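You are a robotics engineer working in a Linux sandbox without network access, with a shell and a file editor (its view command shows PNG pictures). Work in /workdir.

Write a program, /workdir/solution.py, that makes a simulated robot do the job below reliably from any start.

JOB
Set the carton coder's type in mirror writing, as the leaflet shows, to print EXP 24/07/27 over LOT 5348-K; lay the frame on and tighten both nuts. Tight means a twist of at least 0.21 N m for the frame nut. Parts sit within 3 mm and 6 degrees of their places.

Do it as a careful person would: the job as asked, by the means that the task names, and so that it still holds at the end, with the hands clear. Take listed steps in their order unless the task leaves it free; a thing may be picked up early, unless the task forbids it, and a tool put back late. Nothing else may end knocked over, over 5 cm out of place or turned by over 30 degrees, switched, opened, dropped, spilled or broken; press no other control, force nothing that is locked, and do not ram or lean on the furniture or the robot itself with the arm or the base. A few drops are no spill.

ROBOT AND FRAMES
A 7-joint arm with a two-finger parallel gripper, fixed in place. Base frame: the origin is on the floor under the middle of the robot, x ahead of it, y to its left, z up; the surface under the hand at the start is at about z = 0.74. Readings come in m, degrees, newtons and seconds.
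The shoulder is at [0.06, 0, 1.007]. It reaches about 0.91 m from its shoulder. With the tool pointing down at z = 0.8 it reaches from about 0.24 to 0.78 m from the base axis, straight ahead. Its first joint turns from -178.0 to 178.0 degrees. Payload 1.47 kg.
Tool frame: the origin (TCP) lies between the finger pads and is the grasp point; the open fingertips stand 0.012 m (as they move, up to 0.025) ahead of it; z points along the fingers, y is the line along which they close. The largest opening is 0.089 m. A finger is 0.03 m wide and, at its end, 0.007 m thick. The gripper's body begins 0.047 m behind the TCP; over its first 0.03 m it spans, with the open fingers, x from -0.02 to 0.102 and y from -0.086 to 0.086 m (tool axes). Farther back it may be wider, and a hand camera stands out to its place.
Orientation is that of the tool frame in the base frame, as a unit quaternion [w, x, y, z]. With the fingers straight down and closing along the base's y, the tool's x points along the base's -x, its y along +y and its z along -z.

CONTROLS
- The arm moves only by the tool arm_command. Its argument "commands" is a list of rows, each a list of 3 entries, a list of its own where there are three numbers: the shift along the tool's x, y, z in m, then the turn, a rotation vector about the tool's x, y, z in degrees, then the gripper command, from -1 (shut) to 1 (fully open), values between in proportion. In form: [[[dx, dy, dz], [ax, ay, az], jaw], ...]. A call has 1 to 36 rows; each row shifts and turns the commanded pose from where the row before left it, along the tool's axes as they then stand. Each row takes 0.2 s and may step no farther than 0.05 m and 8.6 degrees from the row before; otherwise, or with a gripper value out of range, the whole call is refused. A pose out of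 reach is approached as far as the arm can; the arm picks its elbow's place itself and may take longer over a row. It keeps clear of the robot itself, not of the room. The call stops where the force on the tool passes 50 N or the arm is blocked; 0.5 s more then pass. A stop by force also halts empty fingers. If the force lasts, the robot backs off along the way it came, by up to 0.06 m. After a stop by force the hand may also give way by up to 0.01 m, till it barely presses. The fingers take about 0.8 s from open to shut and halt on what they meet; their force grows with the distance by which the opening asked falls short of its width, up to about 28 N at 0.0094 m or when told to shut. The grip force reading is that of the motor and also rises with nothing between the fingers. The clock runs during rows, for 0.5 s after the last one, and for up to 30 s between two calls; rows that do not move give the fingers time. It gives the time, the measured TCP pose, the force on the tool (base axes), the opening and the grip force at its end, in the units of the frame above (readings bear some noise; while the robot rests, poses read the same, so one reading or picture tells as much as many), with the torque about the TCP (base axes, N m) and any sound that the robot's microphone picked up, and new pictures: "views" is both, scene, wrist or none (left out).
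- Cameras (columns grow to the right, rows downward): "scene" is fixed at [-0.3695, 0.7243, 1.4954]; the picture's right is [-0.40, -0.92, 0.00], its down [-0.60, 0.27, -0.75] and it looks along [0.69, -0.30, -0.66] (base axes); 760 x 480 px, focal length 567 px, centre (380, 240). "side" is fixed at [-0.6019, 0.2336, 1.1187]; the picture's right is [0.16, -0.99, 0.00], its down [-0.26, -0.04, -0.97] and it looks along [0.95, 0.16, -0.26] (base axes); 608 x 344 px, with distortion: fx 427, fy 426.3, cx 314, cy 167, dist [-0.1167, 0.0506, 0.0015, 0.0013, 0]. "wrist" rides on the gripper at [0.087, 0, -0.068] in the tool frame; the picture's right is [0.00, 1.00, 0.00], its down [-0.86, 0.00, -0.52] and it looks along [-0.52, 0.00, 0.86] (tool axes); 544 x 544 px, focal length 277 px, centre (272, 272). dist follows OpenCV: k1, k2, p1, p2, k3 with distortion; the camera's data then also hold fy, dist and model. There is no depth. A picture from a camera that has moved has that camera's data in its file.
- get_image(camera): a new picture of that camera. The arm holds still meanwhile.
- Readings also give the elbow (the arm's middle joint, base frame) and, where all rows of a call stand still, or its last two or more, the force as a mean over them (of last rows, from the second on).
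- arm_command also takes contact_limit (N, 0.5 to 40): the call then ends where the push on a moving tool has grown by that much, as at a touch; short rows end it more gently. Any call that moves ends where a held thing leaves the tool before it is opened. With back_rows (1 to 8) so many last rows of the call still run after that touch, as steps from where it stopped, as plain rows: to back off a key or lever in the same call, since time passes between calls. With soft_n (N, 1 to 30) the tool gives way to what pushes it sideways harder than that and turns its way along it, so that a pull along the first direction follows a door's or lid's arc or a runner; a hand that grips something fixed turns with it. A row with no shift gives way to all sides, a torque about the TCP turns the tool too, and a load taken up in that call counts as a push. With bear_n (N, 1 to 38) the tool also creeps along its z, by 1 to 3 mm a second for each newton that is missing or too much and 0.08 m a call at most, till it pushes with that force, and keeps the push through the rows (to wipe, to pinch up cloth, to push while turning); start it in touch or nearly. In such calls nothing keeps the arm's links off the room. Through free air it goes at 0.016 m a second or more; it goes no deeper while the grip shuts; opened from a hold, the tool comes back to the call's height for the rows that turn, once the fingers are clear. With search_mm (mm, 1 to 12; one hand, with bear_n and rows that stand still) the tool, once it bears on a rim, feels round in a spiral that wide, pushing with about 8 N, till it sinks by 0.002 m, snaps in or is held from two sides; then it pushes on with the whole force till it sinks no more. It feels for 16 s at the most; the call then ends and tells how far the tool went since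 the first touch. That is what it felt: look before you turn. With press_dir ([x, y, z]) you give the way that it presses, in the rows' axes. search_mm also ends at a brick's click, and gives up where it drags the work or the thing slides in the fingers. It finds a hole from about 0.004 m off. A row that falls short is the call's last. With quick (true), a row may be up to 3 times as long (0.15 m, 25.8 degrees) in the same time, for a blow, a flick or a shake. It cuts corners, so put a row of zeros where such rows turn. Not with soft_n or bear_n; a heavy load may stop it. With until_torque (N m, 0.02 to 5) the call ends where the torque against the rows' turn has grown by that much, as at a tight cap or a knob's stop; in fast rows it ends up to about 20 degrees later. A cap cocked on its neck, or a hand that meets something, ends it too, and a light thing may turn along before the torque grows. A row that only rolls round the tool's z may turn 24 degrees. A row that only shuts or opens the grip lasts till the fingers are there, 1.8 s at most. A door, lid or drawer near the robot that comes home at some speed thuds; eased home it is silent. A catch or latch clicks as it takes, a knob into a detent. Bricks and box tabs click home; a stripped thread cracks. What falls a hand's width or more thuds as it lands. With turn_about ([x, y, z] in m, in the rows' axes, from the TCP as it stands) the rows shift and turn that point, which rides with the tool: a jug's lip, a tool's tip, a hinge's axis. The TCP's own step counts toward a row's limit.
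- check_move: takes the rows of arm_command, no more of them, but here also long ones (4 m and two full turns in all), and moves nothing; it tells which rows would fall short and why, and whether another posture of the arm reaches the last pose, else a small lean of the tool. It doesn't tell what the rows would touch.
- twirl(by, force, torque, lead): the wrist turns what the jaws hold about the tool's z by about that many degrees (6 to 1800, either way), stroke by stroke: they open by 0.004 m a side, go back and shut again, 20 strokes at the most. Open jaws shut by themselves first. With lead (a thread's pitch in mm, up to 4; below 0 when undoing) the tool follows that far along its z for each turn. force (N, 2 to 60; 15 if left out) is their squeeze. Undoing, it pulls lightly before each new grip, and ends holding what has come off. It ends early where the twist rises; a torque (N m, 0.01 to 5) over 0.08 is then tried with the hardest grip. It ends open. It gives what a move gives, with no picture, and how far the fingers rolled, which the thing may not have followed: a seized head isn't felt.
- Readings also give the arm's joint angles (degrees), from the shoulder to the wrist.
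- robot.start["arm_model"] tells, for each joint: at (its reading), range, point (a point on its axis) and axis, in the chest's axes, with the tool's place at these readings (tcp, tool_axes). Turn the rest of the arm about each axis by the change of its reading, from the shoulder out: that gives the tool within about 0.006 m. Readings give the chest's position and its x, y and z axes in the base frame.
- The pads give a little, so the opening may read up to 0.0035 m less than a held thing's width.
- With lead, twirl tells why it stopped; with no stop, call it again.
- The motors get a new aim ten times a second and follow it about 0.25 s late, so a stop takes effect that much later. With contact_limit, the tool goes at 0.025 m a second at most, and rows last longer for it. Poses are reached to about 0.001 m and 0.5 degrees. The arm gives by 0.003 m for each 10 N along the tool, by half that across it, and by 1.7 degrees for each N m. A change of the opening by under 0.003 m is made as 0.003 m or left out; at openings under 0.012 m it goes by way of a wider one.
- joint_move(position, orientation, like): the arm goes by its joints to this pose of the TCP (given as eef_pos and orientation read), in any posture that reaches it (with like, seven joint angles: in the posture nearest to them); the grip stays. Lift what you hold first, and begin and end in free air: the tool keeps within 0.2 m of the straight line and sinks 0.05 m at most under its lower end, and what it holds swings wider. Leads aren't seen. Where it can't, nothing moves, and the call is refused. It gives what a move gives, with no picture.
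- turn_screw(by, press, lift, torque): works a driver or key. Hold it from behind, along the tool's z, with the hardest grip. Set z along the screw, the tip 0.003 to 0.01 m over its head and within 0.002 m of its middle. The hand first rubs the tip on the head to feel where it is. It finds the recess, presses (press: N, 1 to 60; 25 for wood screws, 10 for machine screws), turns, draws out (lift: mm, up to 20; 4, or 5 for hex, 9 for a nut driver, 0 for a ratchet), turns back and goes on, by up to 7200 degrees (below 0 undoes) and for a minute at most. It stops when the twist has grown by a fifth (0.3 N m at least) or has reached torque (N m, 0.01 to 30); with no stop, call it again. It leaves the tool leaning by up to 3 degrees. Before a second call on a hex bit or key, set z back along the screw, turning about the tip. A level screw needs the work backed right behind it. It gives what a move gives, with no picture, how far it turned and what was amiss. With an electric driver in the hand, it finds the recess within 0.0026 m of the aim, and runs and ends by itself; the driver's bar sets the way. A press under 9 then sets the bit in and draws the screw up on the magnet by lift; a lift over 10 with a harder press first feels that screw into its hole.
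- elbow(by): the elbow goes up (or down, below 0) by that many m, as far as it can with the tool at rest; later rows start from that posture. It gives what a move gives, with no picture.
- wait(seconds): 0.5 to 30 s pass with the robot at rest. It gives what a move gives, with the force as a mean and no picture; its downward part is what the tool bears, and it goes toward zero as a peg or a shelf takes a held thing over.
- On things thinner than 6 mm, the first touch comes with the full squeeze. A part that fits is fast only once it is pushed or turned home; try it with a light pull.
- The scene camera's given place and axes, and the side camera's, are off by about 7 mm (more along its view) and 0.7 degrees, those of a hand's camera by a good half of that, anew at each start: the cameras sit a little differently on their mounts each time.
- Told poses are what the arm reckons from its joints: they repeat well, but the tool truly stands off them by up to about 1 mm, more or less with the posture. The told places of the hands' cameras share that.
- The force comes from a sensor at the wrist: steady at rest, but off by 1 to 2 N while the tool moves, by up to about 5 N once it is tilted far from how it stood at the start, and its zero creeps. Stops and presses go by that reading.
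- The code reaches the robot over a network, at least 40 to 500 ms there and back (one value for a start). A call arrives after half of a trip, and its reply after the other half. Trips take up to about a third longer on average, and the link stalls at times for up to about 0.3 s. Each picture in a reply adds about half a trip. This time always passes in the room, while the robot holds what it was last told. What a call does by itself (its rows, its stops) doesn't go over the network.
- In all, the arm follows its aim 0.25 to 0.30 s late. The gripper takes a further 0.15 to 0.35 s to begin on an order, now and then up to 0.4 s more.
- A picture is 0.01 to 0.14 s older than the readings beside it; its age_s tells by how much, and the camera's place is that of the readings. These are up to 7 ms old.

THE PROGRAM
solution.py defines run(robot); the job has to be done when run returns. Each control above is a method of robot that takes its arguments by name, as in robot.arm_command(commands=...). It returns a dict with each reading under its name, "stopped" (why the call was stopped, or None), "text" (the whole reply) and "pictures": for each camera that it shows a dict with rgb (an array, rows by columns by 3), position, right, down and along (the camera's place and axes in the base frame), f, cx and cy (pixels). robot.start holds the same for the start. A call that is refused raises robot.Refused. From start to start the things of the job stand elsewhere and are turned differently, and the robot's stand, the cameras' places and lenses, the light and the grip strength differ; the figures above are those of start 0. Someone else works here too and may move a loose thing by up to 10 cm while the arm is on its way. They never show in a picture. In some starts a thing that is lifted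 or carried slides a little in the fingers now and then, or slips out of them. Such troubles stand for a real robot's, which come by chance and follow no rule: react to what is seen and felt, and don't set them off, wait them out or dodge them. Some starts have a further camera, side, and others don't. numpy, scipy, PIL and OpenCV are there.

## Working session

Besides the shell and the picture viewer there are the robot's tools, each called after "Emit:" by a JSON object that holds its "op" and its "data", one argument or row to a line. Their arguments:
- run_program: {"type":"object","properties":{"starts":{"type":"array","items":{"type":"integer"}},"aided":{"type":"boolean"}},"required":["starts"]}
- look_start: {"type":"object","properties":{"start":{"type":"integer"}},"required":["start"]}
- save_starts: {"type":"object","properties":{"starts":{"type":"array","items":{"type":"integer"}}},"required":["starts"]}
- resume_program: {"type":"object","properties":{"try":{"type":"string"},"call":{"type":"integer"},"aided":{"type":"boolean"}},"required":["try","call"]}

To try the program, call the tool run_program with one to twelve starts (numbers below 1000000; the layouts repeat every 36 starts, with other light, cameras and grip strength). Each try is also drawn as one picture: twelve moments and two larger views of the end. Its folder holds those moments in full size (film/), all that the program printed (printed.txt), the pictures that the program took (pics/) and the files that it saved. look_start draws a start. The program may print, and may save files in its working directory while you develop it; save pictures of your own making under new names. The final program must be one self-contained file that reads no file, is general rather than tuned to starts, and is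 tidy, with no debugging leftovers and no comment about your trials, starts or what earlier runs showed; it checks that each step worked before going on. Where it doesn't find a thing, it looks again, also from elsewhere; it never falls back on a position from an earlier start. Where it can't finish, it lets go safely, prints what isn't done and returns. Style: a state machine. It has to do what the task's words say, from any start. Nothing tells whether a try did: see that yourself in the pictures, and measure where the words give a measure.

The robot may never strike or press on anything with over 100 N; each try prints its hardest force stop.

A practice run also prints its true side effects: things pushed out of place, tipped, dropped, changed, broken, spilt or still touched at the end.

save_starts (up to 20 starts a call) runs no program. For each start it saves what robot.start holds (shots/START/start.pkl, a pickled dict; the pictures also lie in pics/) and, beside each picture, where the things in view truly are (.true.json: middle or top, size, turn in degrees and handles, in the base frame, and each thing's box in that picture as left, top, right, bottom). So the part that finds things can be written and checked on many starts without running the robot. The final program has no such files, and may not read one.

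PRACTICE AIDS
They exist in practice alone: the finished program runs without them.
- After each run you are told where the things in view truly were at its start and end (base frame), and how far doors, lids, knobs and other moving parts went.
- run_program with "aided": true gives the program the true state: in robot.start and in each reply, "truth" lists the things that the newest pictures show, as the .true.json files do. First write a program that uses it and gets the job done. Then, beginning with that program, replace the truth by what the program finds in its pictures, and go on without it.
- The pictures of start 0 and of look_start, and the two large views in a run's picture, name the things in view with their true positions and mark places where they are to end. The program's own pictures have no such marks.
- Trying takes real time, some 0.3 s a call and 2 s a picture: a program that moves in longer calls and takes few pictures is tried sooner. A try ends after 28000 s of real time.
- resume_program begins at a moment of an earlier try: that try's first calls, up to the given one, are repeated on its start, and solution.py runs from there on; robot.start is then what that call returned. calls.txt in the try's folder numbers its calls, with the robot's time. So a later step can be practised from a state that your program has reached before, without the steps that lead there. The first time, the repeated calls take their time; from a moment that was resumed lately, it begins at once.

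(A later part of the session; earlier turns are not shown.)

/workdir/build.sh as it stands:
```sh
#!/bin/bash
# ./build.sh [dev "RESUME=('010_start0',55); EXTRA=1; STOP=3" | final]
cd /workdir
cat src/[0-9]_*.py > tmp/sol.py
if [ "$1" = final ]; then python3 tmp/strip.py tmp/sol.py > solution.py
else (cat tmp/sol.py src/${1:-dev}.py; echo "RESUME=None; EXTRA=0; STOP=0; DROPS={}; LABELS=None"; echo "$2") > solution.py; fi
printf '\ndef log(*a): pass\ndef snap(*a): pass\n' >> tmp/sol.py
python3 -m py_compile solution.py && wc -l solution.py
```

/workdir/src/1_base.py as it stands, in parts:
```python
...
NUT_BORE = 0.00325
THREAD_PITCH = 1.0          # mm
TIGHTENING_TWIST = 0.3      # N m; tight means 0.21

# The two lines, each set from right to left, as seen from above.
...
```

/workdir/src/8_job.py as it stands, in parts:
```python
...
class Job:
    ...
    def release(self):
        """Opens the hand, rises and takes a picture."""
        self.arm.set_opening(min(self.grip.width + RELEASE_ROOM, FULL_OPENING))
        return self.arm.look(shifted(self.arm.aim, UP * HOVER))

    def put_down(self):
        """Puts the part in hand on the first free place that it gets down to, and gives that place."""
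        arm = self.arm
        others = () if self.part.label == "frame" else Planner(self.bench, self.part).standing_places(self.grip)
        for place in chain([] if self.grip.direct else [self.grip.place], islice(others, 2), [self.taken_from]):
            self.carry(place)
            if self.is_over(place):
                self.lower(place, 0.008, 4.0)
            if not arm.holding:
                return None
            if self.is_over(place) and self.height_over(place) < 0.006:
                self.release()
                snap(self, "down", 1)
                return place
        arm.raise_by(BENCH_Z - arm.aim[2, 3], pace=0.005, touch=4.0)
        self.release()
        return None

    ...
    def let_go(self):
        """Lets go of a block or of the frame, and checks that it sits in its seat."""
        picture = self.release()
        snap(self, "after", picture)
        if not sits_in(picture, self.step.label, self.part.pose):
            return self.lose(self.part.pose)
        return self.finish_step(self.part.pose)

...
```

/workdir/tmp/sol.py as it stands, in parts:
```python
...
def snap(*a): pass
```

```bash
cd /workdir && cat src/7_bench.py
```

```text
# --------------------------------------------------------------------------------------------
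# What is known of the bench, and how to take hold of a part

def part_boxes(label):
    """Boxes that enclose a part, in its own frame."""
    if label == "nut":
        long, short = 0.92 * NUT_RADIUS, 0.55 * NUT_RADIUS
        return [((-x, -y, -NUT_HEIGHT), (x, y, 0.0)) for x, y in ((long, short), (short, long))]
    if label == "frame":
        return [((-HOLDER_HALF[0], -HOLDER_HALF[1], -FRAME_THICKNESS), (*HOLDER_HALF, 0.0)),
                ((-HANDLE_HALF[0], -HANDLE_HALF[1], 0.0), (*HANDLE_HALF, HANDLE_HEIGHT))]
    if label == "holder":
        return [((-0.162, -0.060, -HOLDER_HEIGHT), (0.162, 0.060, 0.0))] + [
            ((x - 0.003, -0.003, 0.0), (x + 0.003, 0.003, STUD_HEIGHT)) for x in (-STUD_X, STUD_X)]
    return block_boxes(block_width(label))


def part_height(label):
    return -np.min(part_boxes(label), axis=(0, 1))[2]


@cache
def part_points(label):
    """Points that fill a part, some 4 mm apart."""
    return np.vstack([np.stack(np.meshgrid(*(np.linspace(a, b, int(np.ceil((b - a) / 0.004)) + 1)
                                             for a, b in zip(low, high))), axis=-1).reshape(-1, 3)
                      for low, high in part_boxes(label)])


def hand_boxes(opening):
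    """Boxes round the fingertips, their links and the hand's body; the room between the fingers is inside."""
    half, tip = opening / 2, tip_reach(opening)
    return (((-0.015, -half - 0.009, tip - 0.022), (0.015, half + 0.009, tip)),
            ((-0.017, -half - 0.018, tip - 0.045), (0.017, half + 0.018, tip - 0.022)),
            ((-0.022, -half - 0.034, -0.05), (0.022, half + 0.034, tip - 0.045)),
            ((-0.03, -0.086, -0.15), (0.11, 0.086, -0.047)))


def clearance(tool, opening, points):
    """How far the open hand keeps from the points; below zero, the more of them it would meet."""
    local = apply(inverse(tool), points)
    gaps = np.min([np.linalg.norm(np.maximum(np.maximum(low - local, local - high), 0.0), axis=1)
                   for low, high in hand_boxes(opening)], axis=0)
    return gaps.min(initial=1.0) - 1e-4 * (gaps == 0).sum()


@dataclass
class Grip:
    hold: np.ndarray            # the tool's pose in the part's frame
    opening: float              # on the way in
    width: float                # of the part between the fingers
    direct: bool                # whether the part can go to its seat in this grip
    firmness: float = 1.0       # 1 where the pads cover enough of the part
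    place: np.ndarray = None    # where to put the part first, if it can't go to its seat


def keeps_off(grip, pose, floor):
    """Whether, with the part at this pose, the fingers stay over the floor and the rest of the hand over the bench."""
    tool = pose @ grip.hold
    if -tool[2, 2] < np.cos(np.radians(MOST_LEAN)):
        return False
    shut, opened, body = (apply(tool, box_corners(*box))[:, 2].min() for box in (
        hand_boxes(grip.width)[0], hand_boxes(grip.opening)[0], hand_boxes(grip.opening)[-1]))
    return min(shut, opened) > floor + 0.0008 and body > BENCH_Z + 0.006


def rooms(grips, pose, floor, obstacles):
    """Yields each of the grips that the arm can take on a part at this pose, with the room that the hand then has."""
    for grip in grips:
        tool = pose @ grip.hold
        if keeps_off(grip, pose, floor) and within_reach(tool) and within_reach(shifted(tool, UP * HOVER)):
            yield grip, clearance(tool, grip.opening, obstacles)


def allows(grips, pose, floor, obstacles, least=ENOUGH_ROOM):
    return any(room > least for _, room in rooms(grips, pose, floor, obstacles))


def grip_at(tip, heading, lean, opening, width, direct):
    """The grip that has the middle of the fingertips at a point of the part."""
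    axes = tool_axes(heading, lean)
    return Grip(pose_of(np.asarray(tip) - tip_reach(width) * axes[:, 2], axes), opening, width, direct)


@cache
def block_grips(width):
    """Plumb grips that leave room for the neighbour on the right come first."""
    offset = -0.006 if width == NARROW else 0.0
    grips = [grip_at((offset, 0.0, -depth), heading, 0.0, opening, BLOCK_DEPTH, True)
             for heading in (180.0, 0.0) for depth, opening in ((0.0168, 0.038), (0.011, 0.030))]
    for lean in (0.0, 12.0, -12.0, 24.0, -24.0, 34.0, -34.0, 44.0):
        slope = np.sin(np.radians(lean))
        for depth, room in ((0.0168, 0.018), (0.011, 0.011)):
            for heading in (90.0, -90.0, 180.0, 0.0):
                across = BLOCK_DEPTH if heading % 180 == 0 else width
                tip = 0.01 * slope * direction(heading) - UP * min(depth, 0.0225 - FINGER_HALF_WIDTH * abs(slope))
                grips.append(grip_at(tip, heading, lean, across + room, across, False))
    return grips


def nut_grips(bearing):
    grips = []
    for lean, depth in ((0.0, 0.013), (0.0, 0.008), (12.0, 0.013), (-12.0, 0.013), (24.0, 0.013),
                        (-24.0, 0.013), (34.0, 0.013)):
        slope = np.sin(np.radians(lean))
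        for heading in bearing + np.array(sorted(range(-140, 141, 20), key=abs)):
            tip = 0.014 * slope * direction(heading) - UP * (depth - FINGER_HALF_WIDTH * abs(slope))
            grips.append(grip_at(tip, heading, lean, 0.042, 2 * NUT_RADIUS, lean == 0.0))
    return grips


def frame_grips():
    """The handle is taken by its ends, where the fingers fit between the two rows of type."""
    grips = []
    for lean in (0.0, 10.0, 20.0, 28.0):
        slope = np.sin(np.radians(lean))
        tip = (0.0, 0.012 * slope, 0.002 + FINGER_HALF_WIDTH * slope)
        grips.append(grip_at(tip, 90.0, lean, 0.086, 2 * HANDLE_HALF[0], True))
    return grips


def upright_grips(part):
    if part.label == "nut":
        return nut_grips(azimuth(part.pose[:3, 3]) - yaw_of(part.pose))
    return frame_grips() if part.label == "frame" else block_grips(block_width(part.label))


def pinches(label):
    """The pairs of faces to take a part by: their middle's pose with y across them, their distance, their half size."""
    if label == "nut":
        return [(level_pose(0, 0, -HEAD_HEIGHT / 2, yaw), 2 * NUT_RADIUS, (0.0, HEAD_HEIGHT / 2))
                for yaw in range(0, 180, 30)]
    half, body = block_width(label) / 2, BLOCK_HEIGHT - FOOT_HEIGHT
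    return [(level_pose(0, 0, -BLOCK_HEIGHT / 2, 90), 2 * half, (BLOCK_DEPTH / 2, BLOCK_HEIGHT / 2)),
            (pose_of(-UP * body / 2), BLOCK_DEPTH, (half, body / 2)),
            (pose_of(-UP * (body + FOOT_HEIGHT / 2)), FOOT_DEPTH, (half, FOOT_HEIGHT / 2)),
            (pose_of(-UP * BLOCK_HEIGHT / 2, turn((90, 0, 0))), BLOCK_HEIGHT, (half, BLOCK_DEPTH / 2))]


def under_pad(points, margin):
    """For points in a frame at the middle of the fingertips, whether the fingers lie beside them."""
    return (abs(points[..., 0]) < FINGER_HALF_WIDTH + margin) & (points[..., 2] < margin)


@cache
def turning_grips(label):
    """Grips from all round a block or nut."""
    grips = []
    tips = np.array([(x, 0.0, z) for x in (0, 0.005, -0.005, 0.01, -0.01, 0.014, -0.014)
                     for z in (0.012, 0.008, 0.004, 0.001, -0.002, -0.005)])
    for (middle, width, half), heading, lean in product(pinches(label), (0, 180), np.arange(0.0, 360.0, 7.5)):
        hand = middle @ pose_of(axes=tool_axes(heading, lean))
        face = apply(inverse(hand) @ middle, grid(half, 0.001).reshape(-1, 3)[:, (0, 2, 1)])
        points = apply(inverse(hand), part_points(label))
        jutting = points[abs(points[:, 1]) > width / 2 + 0.002]
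        firmness = under_pad(face - tips[:, None], -0.0015).sum(axis=1) / min(0.8 * len(face), 260)
        fit = (firmness > 0.4) & ~under_pad(jutting - tips[:, None], 0.002).any(axis=1)
        grips += [Grip(hand @ pose_of(tip - UP * tip_reach(width)), width + 0.011, width, False, min(share, 1.0))
                  for tip, share in zip(tips[fit], firmness[fit])]
    return grips


def standing_poses(label, grip):
    """A part stood upright, then tilted about the fingers' line by no more than it would drop back from."""
    hinge = grip.hold[:3, 1]
    half = COLLAR_RADIUS if label == "nut" else block_width(label) / 2 if abs(hinge[1]) > 0.7 else FOOT_DEPTH / 2
    limit = np.degrees(np.arctan2(half, part_height(label) * (0.6 if label == "nut" else 0.5))) - 13
    tilts = [angle * hinge for angle in (0, 6, -6, 12, -12, 18, -18, 25, -25) if abs(angle) < limit]
    return [resting(label, tilt, -UP * part_height(label)) for tilt in tilts
            if -(turn(tilt) @ grip.hold[:3, 2])[2] > np.cos(np.radians(MOST_LEAN))]


@cache
def lying_poses(label):
    """Pairs of poses: one to let go of a part in, and the one on its side that it then drops into."""
    flank = 90 + np.degrees(np.arctan2((FOOT_DEPTH - BLOCK_DEPTH) / 2, BLOCK_HEIGHT - FOOT_HEIGHT))
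    tilts = [90 * direction(yaw) for yaw in range(0, 360, 30)] if label == "nut" else \
        [angle * direction(yaw) for angle, yaw in ((90, 90), (90, 270), (flank, 0), (flank, 180))]
    return [(shifted(resting(label, tilt * share, middle_of(label)), UP * drop), resting(label, tilt, middle_of(label)))
            for drop in (0.0, 0.005) for share in (1.0, 0.88, 1.12) for tilt in tilts]


@cache
def righting_grips(label):
    """The grips in which a part can be stood up on the holder."""
    top = pose_of(UP * (BENCH_Z + HOLDER_HEIGHT))
    return [grip for grip in turning_grips(label)
            if any(keeps_off(grip, top @ pose, top[2, 3]) for pose in standing_poses(label, grip))]


def is_gone(picture, part):
    """Whether a good view of a part's place shows something else there."""
    if part.label == "frame" or picture.favours(part.pose) < 0.25:
        return False
    points = apply(part.pose, part_points(part.label))
    looks = 1 - picture.mask(green) if part.label == "nut" else picture.mask(cream)
    return picture.shows(points).all() and picture.sample(looks, picture.project(points)[None]).mean() < 0.3


class Bench:
    """The holder, the loose parts where they were last seen, and where the bench is bare."""

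    def __init__(self, holder):
        self.holder = holder
        self.loose = []
        self.fitted = []
        self.cells = apply(holder, grid((0.66, 0.36), 0.003) - UP * HOLDER_HEIGHT)
        self.bare = np.zeros(self.cells.shape[:2], bool)

    @property
    def deck(self):
        """The pose of the holder's top or, once it is on, of the frame's."""
        return next((part.pose for part in self.fitted if part.label == "frame"), self.holder)

    def floor(self, picture, point):
        """The height of what a part at this point stands on."""
        for plate in [self.deck] + [part.pose for part in self.loose if part.label == "frame"]:
            if (abs(apply(inverse(plate), point)[:2]) < HOLDER_HALF).all():
                return plate[2, 3]
        foot = along_ray(picture.camera[:3, 3], point, BENCH_Z + 0.015) * (1.0, 1.0, 0.0) + UP * BENCH_Z
        ring = picture.project(Edges.circle(foot, 0.024).points)[None]
        in_tray = picture.sample(picture.mask(green), ring).mean() < 0.25 \
            and np.percentile(picture.sample(picture.bright, ring), 25) < 0.7
        return BENCH_Z + TRAY_FLOOR * in_tray

    def note(self, picture, but=None):
        """Takes in all that a picture shows, but for parts with this label."""
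        self.bare |= picture.sample(picture.mask(green) * picture.clear, picture.project(self.cells)) > 0.9
        self.loose = [part for part in self.loose if not is_gone(picture, part)]
        seen = find_blocks(picture, self.floor, yaw_of(self.holder)) + find_nuts(picture, self.floor)
        if self.deck is self.holder:
            seen.append(find_frame(picture, yaw_of(self.holder)))
        for part in filter(None, seen):
            if part.label == but or any(apart(part.pose, other.pose) < 0.014 and other.label != "frame"
                                        for other in self.fitted):
                continue
            same = [other for other in self.loose if (other.label == "frame") == (part.label == "frame")
                    and (part.label == "frame" or apart(part.pose, other.pose) < 0.014)]
            if all(part.trust > other.trust or apart(part.pose, other.pose) > 0.014 for other in same):
                self.loose = [other for other in self.loose if other not in same] + [part]

    def unknown_in(self, picture, but=None):
        """The picture with the known blocks and nuts left out."""
        return picture.without([apply(part.pose, solid + 0.0012 * np.sign(solid - solid.mean(axis=0)))
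                                for part in self.fitted + self.loose if part.label != "frame" and part is not but
                                for solid in part_solids(part.label)])

    def holder_edges(self, pose, picture, held=None):
        """The holder's edges that neither the set blocks nor a block in hand cover."""
        edges, eye = holder_edges(pose, picture), picture.camera[:3, 3]
        change = pose @ inverse(self.holder)
        covered = np.zeros(len(edges.points), bool)
        for part in self.fitted + ([held] if held else []):
            to_part = inverse(part.pose if part is held else change @ part.pose)
            grown = np.add(part_boxes(part.label), np.array([[-0.002], [0.002]]))
            covered |= hidden(apply(to_part @ pose, edges.points), apply(to_part, eye), grown)
        return edges.select(~covered)

    def move_holder(self, holder):
        change = holder @ inverse(self.holder)
        for part in self.fitted:
            part.pose = change @ part.pose
        self.holder = holder

    def obstacles(self, part, around):
        """Points of all but this part that stands near a pose."""
        things = [Part("holder", self.holder, 1.0)] + self.fitted + [p for p in self.loose if p is not part]
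        clutter, boxes = self.cells[~self.bare] + UP * 0.010, part_boxes(part.label)
        own, margin = apply(inverse(part.pose), clutter), 0.009 if underside(part) < BENCH_Z + 0.002 else 0.05
        beyond = (own < np.min(boxes, axis=(0, 1)) - margin) | (own > np.max(boxes, axis=(0, 1)) + margin)
        points = np.vstack([apply(thing.pose, part_points(thing.label)) for thing in things] + [clutter[beyond.any(axis=1)]])
        return points[np.linalg.norm(points[:, :2] - around[:2, 3], axis=1) < 0.18]

    def spots(self):
        """Free places to put a part down on: the ends of the holder, and the most open places of the bench."""
        spots = [self.deck @ level_pose(x, y, 0.0) for y in (-0.033, 0.033) for x in (-0.119, 0.119)]
        room = cv2.distanceTransform(np.uint8(self.bare), cv2.DIST_L2, 5) * 0.003
        room[abs(np.linalg.norm(self.cells[..., :2] - SHOULDER[:2], axis=-1) - 0.46) > 0.16] = 0.0
        room[np.linalg.norm(self.cells - self.holder[:3, 3], axis=-1) > 0.45] = 0.0
        for _ in range(4):
            middle = self.cells[np.unravel_index(room.argmax(), room.shape)]
            if room.max() > 0.035:
                spots.append(pose_of(middle))
            room[np.linalg.norm(self.cells - middle, axis=-1) < 0.06] = 0.0
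        taken = np.vstack([apply(part.pose, part_points(part.label)) for part in self.loose] + [SHOULDER])
        return [spot for spot in spots if np.linalg.norm(taken - spot[:3, 3], axis=1).min() > 0.028]


class Planner:
    """Finds grips for a part, and places where it can be put down to be taken anew."""

    def __init__(self, bench, part):
        self.bench, self.part, self.label = bench, part, part.label

    @cached_property
    def spots(self):
        return [(spot, self.bench.obstacles(self.part, spot)) for spot in self.bench.spots()]

    def stays_in_front(self, tool):
        """Whether the wrist keeps away from the leaflets behind the frame and from a wall beside the bench."""
        tcp, wrist = apply(inverse(self.bench.holder) @ tool, (0 * UP, -HAND_LENGTH * UP))
        return wrist[1] < max(0.2, tcp[1] + 0.01) and abs(wrist[0]) < max(0.48, abs(tcp[0]) + 0.01)

    def grips(self):
        """Yields the grips that are worth trying, the best first; those that aren't direct come with a place."""
        part = self.part
        grips = upright_grips(part) if part.upright or self.label == "frame" else turning_grips(self.label)
        options = [(grip, room) for grip, room in rooms(grips, part.pose, underside(part), self.bench.obstacles(part, part.pose))
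                   if self.stays_in_front(part.pose @ grip.hold)]
        if not part.upright:
            options.sort(key=lambda option: (part.pose @ option[0].hold)[2, 2] - option[0].firmness)
        roomy = [grip for grip, room in options if room > ENOUGH_ROOM]
        tight = [grip for grip, room in sorted(options, key=lambda option: -option[1]) if room <= ENOUGH_ROOM]
        for grips, places in product((roomy, tight), (self.standing_places, self.lying_places)):
            yield from islice(self.with_places(grips, places), 12)

    @staticmethod
    def with_places(grips, places):
        """Yields the grips with places for them, one grip for each attitude of the hand."""
        used = set()
        for grip in grips:
            attitude = grip.hold[:3, :3].round(2).tobytes()
            if grip.direct:
                yield grip
            elif attitude not in used:
                for place in islice(places(grip), 2):
                    used.add(attitude)
                    yield replace(grip, place=place)

    def turns(self, grip, pose, spot, obstacles, heading):
        """Yields the turns of a spot at which the hand can let go of the part there, in this pose.

        Those come first that have this heading of the pose pointing away from the robot.
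        """
        letting_go = replace(grip, opening=grip.width + RELEASE_ROOM)
        if keeps_off(letting_go, spot @ pose, spot[2, 3]):
            for swing in (0, 30, -30, 60, -60, 90, -90, 135, -135):
                turned = level_pose(*spot[:3, 3], azimuth(spot[:3, 3]) - heading + swing)
                if self.stays_in_front(turned @ pose @ grip.hold) \
                        and allows([letting_go], turned @ pose, spot[2, 3], obstacles, 0.0015):
                    yield turned

    def standing_places(self, grip):
        """Yields poses to stand the part up in, such that a plumb hand can take it from there."""
        for pose, (spot, obstacles) in product(standing_poses(self.label, grip), self.spots):
            for turned in self.turns(grip, pose, spot, obstacles, split_axes(pose @ grip.hold)[0]):
                stood = Part(self.label, shifted(turned, UP * part_height(self.label)), 0.0)
                if allows([other for other in upright_grips(stood) if other.direct], stood.pose, spot[2, 3], obstacles):
                    yield turned @ pose
                    break

    def lying_places(self, grip):
        """Yields poses to lay the part down in, such that another grip can stand it up."""
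        spots = [(spot, obstacles) for spot, obstacles in self.spots if spot[2, 3] < BENCH_Z + 0.01]
        for (pose, lying), (spot, obstacles) in product(lying_poses(self.label), spots):
            foot = np.degrees(np.arctan2(-lying[1, 2], -lying[0, 2]))
            for turned in self.turns(grip, pose, spot, obstacles, foot):
                if allows(righting_grips(self.label), turned @ lying, spot[2, 3], obstacles):
                    yield turned @ pose
                    break
```

```bash
cd /workdir && python3 - <<'E'
p='src/8_job.py'; s=open(p).read()
s=s.replace('''                picture = self.release()
                snap(self, "after", picture)
                if turns''','''                self.release()
                snap(self, "after", 1)
                if turns''')
open(p,'w').write(s)
p='src/1_base.py'; s=open(p).read()
s=s.replace('''THREAD_PITCH = 1.0          # mm
''','''THREAD_PITCH = 1.0          # mm
NUT_TURNS = 6               # from the stud's tip down to the frame
''')
open(p,'w').write(s)
E
./build.sh dev "" && cat tmp/ev.py
```

```text
2168 solution.py
import sys,re,glob
for f in sorted(glob.glob('/workdir/runs/%s_start*/log.txt'%sys.argv[1])):
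    if len(sys.argv)>2 and f.split('start')[1].split('/')[0] not in sys.argv[2:]: continue
    out=[]; cur=''; n_felt=0; lo=dict(held=1,sits=1,holder=1); relays=0
    for l in open(f):
        w=l.split()
        if len(w)<2: continue
        if w[1]=='==':
            cur=w[3]; relays+=w[2]=='stand_aside'
            if w[2] in('search',): out.append(w[0]+w[2]+':'+cur)
        elif w[1]=='held':
            v=[float(x) for x in re.findall(r'-?\d+\.\d+',l)]
            if v[3]<-1.3 or v[0]<(0.35 if cur=='nut' else 0.55) or abs(v[4])>1.5: out.append('%sheld:%s %.2f z%.1f r%.1f'%(w[0],cur,v[0],v[3],v[4]))
        elif w[1]=='felt': n_felt+=1; g=float(w[2])*1e3; out+=['%sfelt:%s %.1f'%(w[0],cur,g)] if g>(7 if cur=='nut' else 1.5) else []
        elif w[1]=='sits':
            if float(w[2])<0.7: out.append('%ssits:%s %.2f'%(w[0],cur,float(w[2])))
        elif w[1]=='holder': lo['holder']=min(lo['holder'],float(w[2]))
        elif w[1] in('LOST','GIVEUP','take','NOTE'): out.append(l.strip()[:60].split('|')[0])
        elif 'out of reach' in l or 'Traceback' in l: out.append(l.strip()[:90])
    print(f.split('/')[3],'felt',n_felt,'relays',relays,'holder %.2f'%lo['holder'],'|',' ; '.join(out))
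```

Emit:
{"op": "run_program", "data": {
  "starts": [56,57,58,59,60,61,62,63]
}}

```text
start 56: the program ran to its end; ended at 991 s after 314 calls; force stops 0; side effects: none; picture: runs/028_start56/film.png
truly, at the start (base frame, m): expiry word type block middle [0.331, 0.274, 0.757], turned 102.0 degrees; figure two type block middle [0.503, -0.113, 0.761], turned -90.0 degrees; figure four type block middle [0.569, -0.063, 0.761], turned -90.0 degrees; slash type block middle [0.413, 0.402, 0.761], turned -90.0 degrees; figure nought type block middle [0.371, -0.113, 0.761], turned -90.0 degrees; figure seven type block middle [0.545, 0.452, 0.761], turned -90.0 degrees; slash type block middle [0.347, 0.402, 0.761], turned -90.0 degrees; figure two type block middle [0.479, 0.402, 0.761], turned -90.0 degrees; figure seven type block middle [0.569, -0.113, 0.761], turned -90.0 degrees; lot word type block middle [0.332, 0.136, 0.757], turned 131.0 degrees; figure five type block middle [0.371, -0.063, 0.761], turned -90.0 degrees; figure three type block middle [0.437, -0.063, 0.761], turned -90.0 degrees; figure four type block middle [0.545, 0.402, 0.761], turned -90.0 degrees; figure eight type block middle [0.479, 0.452, 0.761], turned -90.0 degrees; dash type block middle [0.347, 0.452, 0.761], turned -90.0 degrees; letter k type block middle [0.503, -0.063, 0.761], turned -90.0 degrees
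truly, at the end (base frame, m): expiry word type block middle [0.476, 0.089, 0.769], turned -90.0 degrees; figure two type block middle [0.477, 0.231, 0.769], turned -90.0 degrees; figure four type block middle [0.417, 0.155, 0.769], turned -90.0 degrees; slash type block middle [0.476, 0.155, 0.769], turned -90.0 degrees; figure nought type block middle [0.476, 0.174, 0.769], turned -90.0 degrees; figure seven type block middle [0.477, 0.193, 0.769], turned -90.0 degrees; slash type block middle [0.476, 0.212, 0.769], turned -90.0 degrees; figure two type block middle [0.477, 0.117, 0.769], turned -90.0 degrees; figure seven type block middle [0.476, 0.25, 0.769], turned -90.0 degrees; lot word type block middle [0.416, 0.089, 0.769], turned -90.0 degrees; figure five type block middle [0.417, 0.117, 0.769], turned -90.0 degrees; figure three type block middle [0.416, 0.136, 0.769], turned -91.0 degrees; figure four type block middle [0.476, 0.136, 0.769], turned -90.0 degrees; figure eight type block middle [0.416, 0.174, 0.769], turned -90.0 degrees; dash type block middle [0.417, 0.193, 0.769], turned -90.0 degrees; letter k type block middle [0.417, 0.212, 0.769], turned -90.0 degrees
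Done: the type is set, the frame is on and both nuts are tight.
left 0 real 1451

start 57: the program ran to its end; ended at 960 s after 300 calls; force stops 0; side effects: none; picture: runs/028_start57/film.png
truly, at the start (base frame, m): expiry word type block middle [0.376, 0.096, 0.757], turned -33.0 degrees; figure two type block middle [0.622, 0.181, 0.761], turned -41.0 degrees; figure four type block middle [0.628, 0.263, 0.761], turned -41.0 degrees; slash type block middle [0.135, 0.468, 0.761], turned -54.0 degrees; figure nought type block middle [0.535, 0.081, 0.761], turned -41.0 degrees; figure seven type block middle [0.212, 0.586, 0.761], turned -54.0 degrees; slash type block middle [0.081, 0.429, 0.761], turned -54.0 degrees; figure two type block middle [0.188, 0.507, 0.761], turned -54.0 degrees; figure seven type block middle [0.665, 0.23, 0.761], turned -41.0 degrees; lot word type block middle [0.245, 0.286, 0.757], turned -11.0 degrees; figure five type block middle [0.497, 0.114, 0.761], turned -41.0 degrees; figure three type block middle [0.541, 0.164, 0.761], turned -41.0 degrees; figure four type block middle [0.242, 0.546, 0.761], turned -54.0 degrees; figure eight type block middle [0.159, 0.547, 0.761], turned -54.0 degrees; dash type block middle [0.052, 0.47, 0.761], turned -54.0 degrees; letter k type block middle [0.584, 0.213, 0.761], turned -41.0 degrees
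truly, at the end (base frame, m): expiry word type block middle [0.45, 0.294, 0.769], turned -45.0 degrees; figure two type block middle [0.35, 0.395, 0.769], turned -45.0 degrees; figure four type block middle [0.361, 0.298, 0.769], turned -45.0 degrees; slash type block middle [0.403, 0.341, 0.769], turned -45.0 degrees; figure nought type block middle [0.39, 0.354, 0.769], turned -45.0 degrees; figure seven type block middle [0.336, 0.407, 0.769], turned -45.0 degrees; slash type block middle [0.363, 0.381, 0.769], turned -45.0 degrees; figure two type block middle [0.43, 0.314, 0.769], turned -45.0 degrees; figure seven type block middle [0.376, 0.368, 0.769], turned -45.0 degrees; lot word type block middle [0.408, 0.251, 0.769], turned -45.0 degrees; figure five type block middle [0.388, 0.271, 0.769], turned -45.0 degrees; figure three type block middle [0.375, 0.285, 0.769], turned -45.0 degrees; figure four type block middle [0.417, 0.327, 0.769], turned -45.0 degrees; figure eight type block middle [0.348, 0.312, 0.769], turned -45.0 degrees; dash type block middle [0.334, 0.325, 0.769], turned -45.0 degrees; letter k type block middle [0.321, 0.338, 0.769], turned -45.0 degrees
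Done: the type is set, the frame is on and both nuts are tight.
left 0 real 1292

start 58: the program ran to its end; ended at 930 s after 327 calls; force stops 0; side effects: none; picture: runs/028_start58/film.png
truly, at the start (base frame, m): expiry word type block middle [0.123, 0.339, 0.757], turned 131.0 degrees; figure two type block middle [0.503, 0.25, 0.761], turned -34.0 degrees; figure four type block middle [0.499, 0.333, 0.761], turned -34.0 degrees; slash type block middle [0.086, 0.597, 0.761], turned -34.0 degrees; figure nought type block middle [0.429, 0.141, 0.761], turned -34.0 degrees; figure seven type block middle [0.119, 0.734, 0.761], turned -34.0 degrees; slash type block middle [0.049, 0.542, 0.761], turned -34.0 degrees; figure two type block middle [0.123, 0.651, 0.761], turned -34.0 degrees; figure seven type block middle [0.541, 0.304, 0.761], turned -34.0 degrees; lot word type block middle [0.171, 0.365, 0.757], turned -118.0 degrees; figure five type block middle [0.388, 0.169, 0.761], turned -34.0 degrees; figure three type block middle [0.425, 0.224, 0.761], turned -34.0 degrees; figure four type block middle [0.16, 0.706, 0.761], turned -34.0 degrees; figure eight type block middle [0.082, 0.679, 0.761], turned -34.0 degrees; dash type block middle [0.008, 0.57, 0.761], turned -34.0 degrees; letter k type block middle [0.462, 0.278, 0.761], turned -34.0 degrees
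truly, at the end (base frame, m): expiry word type block middle [0.344, 0.399, 0.769], turned -45.0 degrees; figure two type block middle [0.243, 0.501, 0.769], turned -45.0 degrees; figure four type block middle [0.31, 0.433, 0.769], turned -45.0 degrees; slash type block middle [0.257, 0.487, 0.769], turned -45.0 degrees; figure nought type block middle [0.283, 0.46, 0.769], turned -45.0 degrees; figure seven type block middle [0.23, 0.514, 0.769], turned -45.0 degrees; slash type block middle [0.297, 0.447, 0.769], turned -45.0 degrees; figure two type block middle [0.324, 0.42, 0.769], turned -45.0 degrees; figure seven type block middle [0.27, 0.474, 0.769], turned -45.0 degrees; lot word type block middle [0.302, 0.357, 0.769], turned -45.0 degrees; figure five type block middle [0.281, 0.378, 0.769], turned -45.0 degrees; figure three type block middle [0.268, 0.391, 0.769], turned -45.0 degrees; figure four type block middle [0.254, 0.404, 0.769], turned -45.0 degrees; figure eight type block middle [0.241, 0.418, 0.769], turned -45.0 degrees; dash type block middle [0.227, 0.431, 0.769], turned -45.0 degrees; letter k type block middle [0.214, 0.445, 0.769], turned -45.0 degrees
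Done: the type is set, the frame is on and both nuts are tight.
left 0 real 1308

start 59: the program ran to its end; ended at 1069 s after 357 calls; force stops 0; side effects: none; picture: runs/028_start59/film.png
truly, at the start (base frame, m): expiry word type block middle [0.309, 0.21, 0.757], turned -35.0 degrees; figure two type block middle [0.582, 0.299, 0.761], turned -33.0 degrees; figure four type block middle [0.576, 0.381, 0.761], turned -33.0 degrees; slash type block middle [0.104, 0.62, 0.761], turned -42.0 degrees; figure nought type block middle [0.509, 0.188, 0.761], turned -33.0 degrees; figure seven type block middle [0.155, 0.752, 0.761], turned -42.0 degrees; slash type block middle [0.06, 0.571, 0.761], turned -42.0 degrees; figure two type block middle [0.148, 0.669, 0.761], turned -42.0 degrees; figure seven type block middle [0.618, 0.354, 0.761], turned -33.0 degrees; lot word type block middle [0.177, 0.351, 0.757], turned 48.0 degrees; figure five type block middle [0.467, 0.216, 0.761], turned -33.0 degrees; figure three type block middle [0.504, 0.271, 0.761], turned -33.0 degrees; figure four type block middle [0.192, 0.718, 0.761], turned -42.0 degrees; figure eight type block middle [0.111, 0.703, 0.761], turned -42.0 degrees; dash type block middle [0.023, 0.604, 0.761], turned -42.0 degrees; letter k type block middle [0.54, 0.326, 0.761], turned -33.0 degrees
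truly, at the end (base frame, m): expiry word type block middle [0.38, 0.434, 0.769], turned -45.0 degrees; figure two type block middle [0.279, 0.535, 0.769], turned -45.0 degrees; figure four type block middle [0.29, 0.439, 0.769], turned -45.0 degrees; slash type block middle [0.333, 0.481, 0.769], turned -45.0 degrees; figure nought type block middle [0.319, 0.494, 0.769], turned -45.0 degrees; figure seven type block middle [0.306, 0.508, 0.769], turned -45.0 degrees; slash type block middle [0.292, 0.521, 0.769], turned -45.0 degrees; figure two type block middle [0.359, 0.454, 0.769], turned -45.0 degrees; figure seven type block middle [0.266, 0.548, 0.769], turned -45.0 degrees; lot word type block middle [0.337, 0.392, 0.769], turned -45.0 degrees; figure five type block middle [0.317, 0.412, 0.769], turned -45.0 degrees; figure three type block middle [0.304, 0.425, 0.769], turned -45.0 degrees; figure four type block middle [0.346, 0.468, 0.769], turned -45.0 degrees; figure eight type block middle [0.277, 0.452, 0.769], turned -45.0 degrees; dash type block middle [0.263, 0.466, 0.769], turned -45.0 degrees; letter k type block middle [0.25, 0.479, 0.769], turned -45.0 degrees
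Done: the type is set, the frame is on and both nuts are tight.
left 0 real 1571

start 60: the program ran to its end; ended at 1012 s after 369 calls; force stops 0; side effects: none; picture: runs/028_start60/film.png
truly, at the start (base frame, m): expiry word type block middle [0.135, 0.42, 0.757], turned -85.0 degrees; figure two type block middle [0.586, 0.287, 0.761], turned -64.0 degrees; figure four type block middle [0.623, 0.362, 0.761], turned -64.0 degrees; slash type block middle [0.117, 0.68, 0.761], turned -58.0 degrees; figure nought type block middle [0.468, 0.228, 0.761], turned -64.0 degrees; figure seven type block middle [0.202, 0.793, 0.761], turned -58.0 degrees; slash type block middle [0.061, 0.644, 0.761], turned -58.0 degrees; figure two type block middle [0.173, 0.715, 0.761], turned -58.0 degrees; figure seven type block middle [0.645, 0.317, 0.761], turned -64.0 degrees; lot word type block middle [0.124, 0.5, 0.757], turned 117.0 degrees; figure five type block middle [0.445, 0.273, 0.761], turned -64.0 degrees; figure three type block middle [0.505, 0.303, 0.761], turned -64.0 degrees; figure four type block middle [0.228, 0.751, 0.761], turned -58.0 degrees; figure eight type block middle [0.146, 0.757, 0.761], turned -58.0 degrees; dash type block middle [0.034, 0.687, 0.761], turned -58.0 degrees; letter k type block middle [0.564, 0.332, 0.761], turned -64.0 degrees
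truly, at the end (base frame, m): expiry word type block middle [0.38, 0.435, 0.769], turned -45.0 degrees; figure two type block middle [0.279, 0.536, 0.769], turned -45.0 degrees; figure four type block middle [0.29, 0.44, 0.769], turned -45.0 degrees; slash type block middle [0.332, 0.482, 0.769], turned -45.0 degrees; figure nought type block middle [0.319, 0.495, 0.769], turned -45.0 degrees; figure seven type block middle [0.305, 0.509, 0.769], turned -45.0 degrees; slash type block middle [0.292, 0.522, 0.769], turned -45.0 degrees; figure two type block middle [0.359, 0.455, 0.769], turned -45.0 degrees; figure seven type block middle [0.265, 0.549, 0.769], turned -45.0 degrees; lot word type block middle [0.337, 0.392, 0.769], turned -45.0 degrees; figure five type block middle [0.317, 0.413, 0.769], turned -45.0 degrees; figure three type block middle [0.304, 0.426, 0.769], turned -45.0 degrees; figure four type block middle [0.346, 0.469, 0.769], turned -45.0 degrees; figure eight type block middle [0.277, 0.453, 0.769], turned -45.0 degrees; dash type block middle [0.263, 0.466, 0.769], turned -46.0 degrees; letter k type block middle [0.25, 0.48, 0.769], turned -45.0 degrees
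Done: the type is set, the frame is on and both nuts are tight.
left 0 real 1329

start 61: the program ran to its end; ended at 1044 s after 356 calls; force stops 0; side effects: none; picture: runs/028_start61/film.png
truly, at the start (base frame, m): expiry word type block middle [0.327, 0.343, 0.757], turned -23.0 degrees; figure two type block middle [0.643, 0.275, 0.761], turned -46.0 degrees; figure four type block middle [0.656, 0.357, 0.761], turned -46.0 degrees; slash type block middle [0.147, 0.623, 0.761], turned -44.0 degrees; figure nought type block middle [0.548, 0.183, 0.761], turned -46.0 degrees; figure seven type block middle [0.204, 0.752, 0.761], turned -44.0 degrees; slash type block middle [0.101, 0.576, 0.761], turned -44.0 degrees; figure two type block middle [0.193, 0.67, 0.761], turned -44.0 degrees; figure seven type block middle [0.69, 0.321, 0.761], turned -46.0 degrees; lot word type block middle [0.239, 0.446, 0.757], turned -17.0 degrees; figure five type block middle [0.513, 0.219, 0.761], turned -46.0 degrees; figure three type block middle [0.561, 0.265, 0.761], turned -46.0 degrees; figure four type block middle [0.24, 0.717, 0.761], turned -44.0 degrees; figure eight type block middle [0.158, 0.705, 0.761], turned -44.0 degrees; dash type block middle [0.065, 0.611, 0.761], turned -44.0 degrees; letter k type block middle [0.608, 0.311, 0.761], turned -46.0 degrees
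truly, at the end (base frame, m): expiry word type block middle [0.45, 0.435, 0.769], turned -45.0 degrees; figure two type block middle [0.35, 0.536, 0.769], turned -45.0 degrees; figure four type block middle [0.361, 0.44, 0.769], turned -46.0 degrees; slash type block middle [0.403, 0.482, 0.769], turned -45.0 degrees; figure nought type block middle [0.39, 0.495, 0.769], turned -46.0 degrees; figure seven type block middle [0.377, 0.509, 0.769], turned -45.0 degrees; slash type block middle [0.363, 0.523, 0.769], turned -45.0 degrees; figure two type block middle [0.431, 0.455, 0.769], turned -45.0 degrees; figure seven type block middle [0.337, 0.549, 0.769], turned -45.0 degrees; lot word type block middle [0.408, 0.392, 0.769], turned -45.0 degrees; figure five type block middle [0.388, 0.413, 0.769], turned -45.0 degrees; figure three type block middle [0.374, 0.426, 0.769], turned -45.0 degrees; figure four type block middle [0.417, 0.469, 0.769], turned -45.0 degrees; figure eight type block middle [0.348, 0.453, 0.769], turned -45.0 degrees; dash type block middle [0.334, 0.467, 0.769], turned -46.0 degrees; letter k type block middle [0.321, 0.48, 0.769], turned -45.0 degrees
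Done: the type is set, the frame is on and both nuts are tight.
left 0 real 1459

start 62: the program ran to its end; ended at 983 s after 352 calls; force stops 0; side effects: none; picture: runs/028_start62/film.png
truly, at the start (base frame, m): expiry word type block middle [0.307, 0.24, 0.757], turned -104.0 degrees; figure two type block middle [0.553, 0.239, 0.761], turned -49.0 degrees; figure four type block middle [0.57, 0.32, 0.761], turned -49.0 degrees; slash type block middle [0.135, 0.63, 0.761], turned -51.0 degrees; figure nought type block middle [0.454, 0.152, 0.761], turned -49.0 degrees; figure seven type block middle [0.205, 0.753, 0.761], turned -51.0 degrees; slash type block middle [0.084, 0.588, 0.761], turned -51.0 degrees; figure two type block middle [0.186, 0.672, 0.761], turned -51.0 degrees; figure seven type block middle [0.603, 0.283, 0.761], turned -49.0 degrees; lot word type block middle [0.203, 0.329, 0.757], turned -150.0 degrees; figure five type block middle [0.421, 0.19, 0.761], turned -49.0 degrees; figure three type block middle [0.471, 0.233, 0.761], turned -49.0 degrees; figure four type block middle [0.237, 0.714, 0.761], turned -51.0 degrees; figure eight type block middle [0.154, 0.711, 0.761], turned -51.0 degrees; dash type block middle [0.052, 0.627, 0.761], turned -51.0 degrees; letter k type block middle [0.52, 0.277, 0.761], turned -49.0 degrees
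truly, at the end (base frame, m): expiry word type block middle [0.416, 0.399, 0.769], turned -45.0 degrees; figure two type block middle [0.314, 0.5, 0.769], turned -45.0 degrees; figure four type block middle [0.382, 0.433, 0.769], turned -45.0 degrees; slash type block middle [0.368, 0.446, 0.769], turned -45.0 degrees; figure nought type block middle [0.355, 0.46, 0.769], turned -45.0 degrees; figure seven type block middle [0.301, 0.513, 0.769], turned -45.0 degrees; slash type block middle [0.327, 0.486, 0.769], turned -45.0 degrees; figure two type block middle [0.395, 0.419, 0.769], turned -45.0 degrees; figure seven type block middle [0.342, 0.473, 0.769], turned -45.0 degrees; lot word type block middle [0.373, 0.356, 0.769], turned -46.0 degrees; figure five type block middle [0.353, 0.377, 0.769], turned -45.0 degrees; figure three type block middle [0.339, 0.39, 0.769], turned -45.0 degrees; figure four type block middle [0.326, 0.404, 0.769], turned -45.0 degrees; figure eight type block middle [0.313, 0.417, 0.769], turned -45.0 degrees; dash type block middle [0.299, 0.431, 0.769], turned -45.0 degrees; letter k type block middle [0.285, 0.444, 0.769], turned -45.0 degrees
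Done: the type is set, the frame is on and both nuts are tight.
left 0 real 1379

start 63: the program ran to its end; ended at 1219 s after 385 calls; force stops 0; side effects: none; picture: runs/028_start63/film.png
truly, at the start (base frame, m): expiry word type block middle [0.163, 0.408, 0.757], turned -163.0 degrees; figure two type block middle [0.511, 0.314, 0.761], turned -37.0 degrees; figure four type block middle [0.511, 0.397, 0.761], turned -37.0 degrees; slash type block middle [0.085, 0.668, 0.761], turned -47.0 degrees; figure nought type block middle [0.432, 0.209, 0.761], turned -37.0 degrees; figure seven type block middle [0.146, 0.795, 0.761], turned -47.0 degrees; slash type block middle [0.037, 0.623, 0.761], turned -47.0 degrees; figure two type block middle [0.133, 0.713, 0.761], turned -47.0 degrees; figure seven type block middle [0.551, 0.367, 0.761], turned -37.0 degrees; lot word type block middle [0.238, 0.342, 0.757], turned 126.0 degrees; figure five type block middle [0.392, 0.239, 0.761], turned -37.0 degrees; figure three type block middle [0.432, 0.292, 0.761], turned -37.0 degrees; figure four type block middle [0.181, 0.759, 0.761], turned -47.0 degrees; figure eight type block middle [0.099, 0.75, 0.761], turned -47.0 degrees; dash type block middle [0.003, 0.659, 0.761], turned -47.0 degrees; letter k type block middle [0.471, 0.344, 0.761], turned -37.0 degrees
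truly, at the end (base frame, m): expiry word type block middle [0.344, 0.47, 0.769], turned -46.0 degrees; figure two type block middle [0.243, 0.571, 0.769], turned -45.0 degrees; figure four type block middle [0.311, 0.504, 0.769], turned -45.0 degrees; slash type block middle [0.298, 0.517, 0.769], turned -45.0 degrees; figure nought type block middle [0.284, 0.531, 0.769], turned -45.0 degrees; figure seven type block middle [0.23, 0.585, 0.769], turned -45.0 degrees; slash type block middle [0.257, 0.558, 0.769], turned -45.0 degrees; figure two type block middle [0.324, 0.491, 0.769], turned -45.0 degrees; figure seven type block middle [0.27, 0.544, 0.769], turned -45.0 degrees; lot word type block middle [0.302, 0.428, 0.769], turned -45.0 degrees; figure five type block middle [0.281, 0.448, 0.769], turned -45.0 degrees; figure three type block middle [0.268, 0.462, 0.769], turned -45.0 degrees; figure four type block middle [0.254, 0.475, 0.769], turned -45.0 degrees; figure eight type block middle [0.241, 0.488, 0.769], turned -45.0 degrees; dash type block middle [0.227, 0.502, 0.769], turned -45.0 degrees; letter k type block middle [0.214, 0.516, 0.769], turned -45.0 degrees
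Done: the type is set, the frame is on and both nuts are tight.
left 0 real 1710
```

```bash
cd /workdir && python3 tmp/ev.py 028 | cut -c1-900; grep -h "] tight" runs/028*/log.txt | tr '\n' ' '; cat > tmp/ends.py <<'E'
import sys,glob,cv2,numpy as np
ims=[]
for d in sorted(glob.glob('/workdir/runs/%s_start*'%sys.argv[1]),key=lambda d:int(d.split('start')[1])):
    f=sorted(glob.glob(d+'/pics/*wrist.png'))
    if not f: print('none',d); continue
    im=cv2.imread(f[-1])[:400]; cv2.putText(im,d.split('_')[-1],(5,20),0,0.7,(0,0,255),2); ims.append(im)
cols=4 if len(ims)>6 else 3
while len(ims)%cols: ims.append(np.zeros_like(ims[0]))
M=np.vstack([np.hstack(ims[i:i+cols]) for i in range(0,len(ims),cols)])
cv2.imwrite('/workdir/tmp/v1.png',cv2.resize(M,None,fx=.85,fy=.85,interpolation=cv2.INTER_AREA))
E
ls runs/028_start56/pics | tail -3; python3 tmp/ends.py 028
```

```text
028_start56 felt 4 relays 1 holder 0.69 | [262]sits:frame 0.68 ; [314]sits:clock 0.70
028_start57 felt 1 relays 0 holder 0.48 | [28] LOST <375.4 96.1 772.0 ; [28]search:EXP ; [30]sits:EXP 0.00 ; [172]held:5 0.77 z-2.4 r0.0 ; [264]sits:frame 0.69 ; [300]sits:clock 0.63 ; [300]sits:clock 0.67
028_start58 felt 3 relays 2 holder 0.66 | [286]held:frame 0.71 z0.7 r-3.1 ; [327]sits:clock 0.69
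028_start59 felt 3 relays 3 holder 0.69 | [357]sits:clock 0.67
028_start60 felt 2 relays 4 holder 0.63 | [81] NOTE unwind [63.1, 13.6, 3.8, 135.6, -55.3, -4.7, 47.5] ; [83] NOTE unwound [61.2, -19.8, 1.0, 124.8, 0.4, 75.0, -0.4] ; [140] NOTE unwind [26.6, 29.8, 61.5, 141.3, 46.2, -34.4, -53 ; [142] NOTE unwound [61.1, -19.8, 0.8, 124.9, 0.6, 75.0, -0.6 ; [325]held:frame 0.82 z0.5 r-1.9 ; [333]sits:frame 0.69 ; [369]sits:clock 0.61
028_start61 felt 0 relays 4 holder 0.80 | [47]held:2 0.73 z-2.7 r0.0 ; [356]sits:clock 0.70
028_start62 felt 1 relays 3 holder 0.61 | [312]sits:frame 0.70
028_start63 felt 0 relays 5 holder 0.66 | [39] NOTE unwind [-85.0, -30.3, 139.2, 106.8, 24.9, 52.0, -9 ; [41] NOTE unwound [65.2, -20.2, 1.8, 125.1, 0.9, 75.0, -0.9] ; [157] NOTE unwind [53.6, 20.7, 21.4, 118.3, -146.2, 1.6, 136 ; [159] NOTE unwound [65.2, -20.2, 1.8, 125.2, 0.7, 74.9, -0.5 ; [320]sits:frame 0.68 ; [337] NOTE miss stopped in row 7: the force on the tool chan ; [339] LOST <160.8 564.2 782.0 ; [339]search:nut ; [383]sits:clock 0.60 ; [383]sits:clock 0.65
[277] tight 5.9972 0.0007 [310] tight 6.4556 0.0017 [279] tight 6.0250 0.0005 [296] tight 6.0222 -0.0007 [307] tight 6.0222 -0.0001 [323] tight 6.0500 -0.0002 [333] tight 5.9806 -0.0008 [353] tight 6.6944 -0.0020 [347] tight 6.0361 0.0013 [365] tight 6.0444 0.0025 [335] tight 8.2167 -0.0017 [352] tight 6.0472 -0.0013 [328] tight 5.9000 -0.0015 [348] tight 7.1111 -0.0022 [361] tight 8.1306 0.0025 [379] tight 8.0889 0.0024 365_wrist.png
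367_wrist.json
367_wrist.png
```

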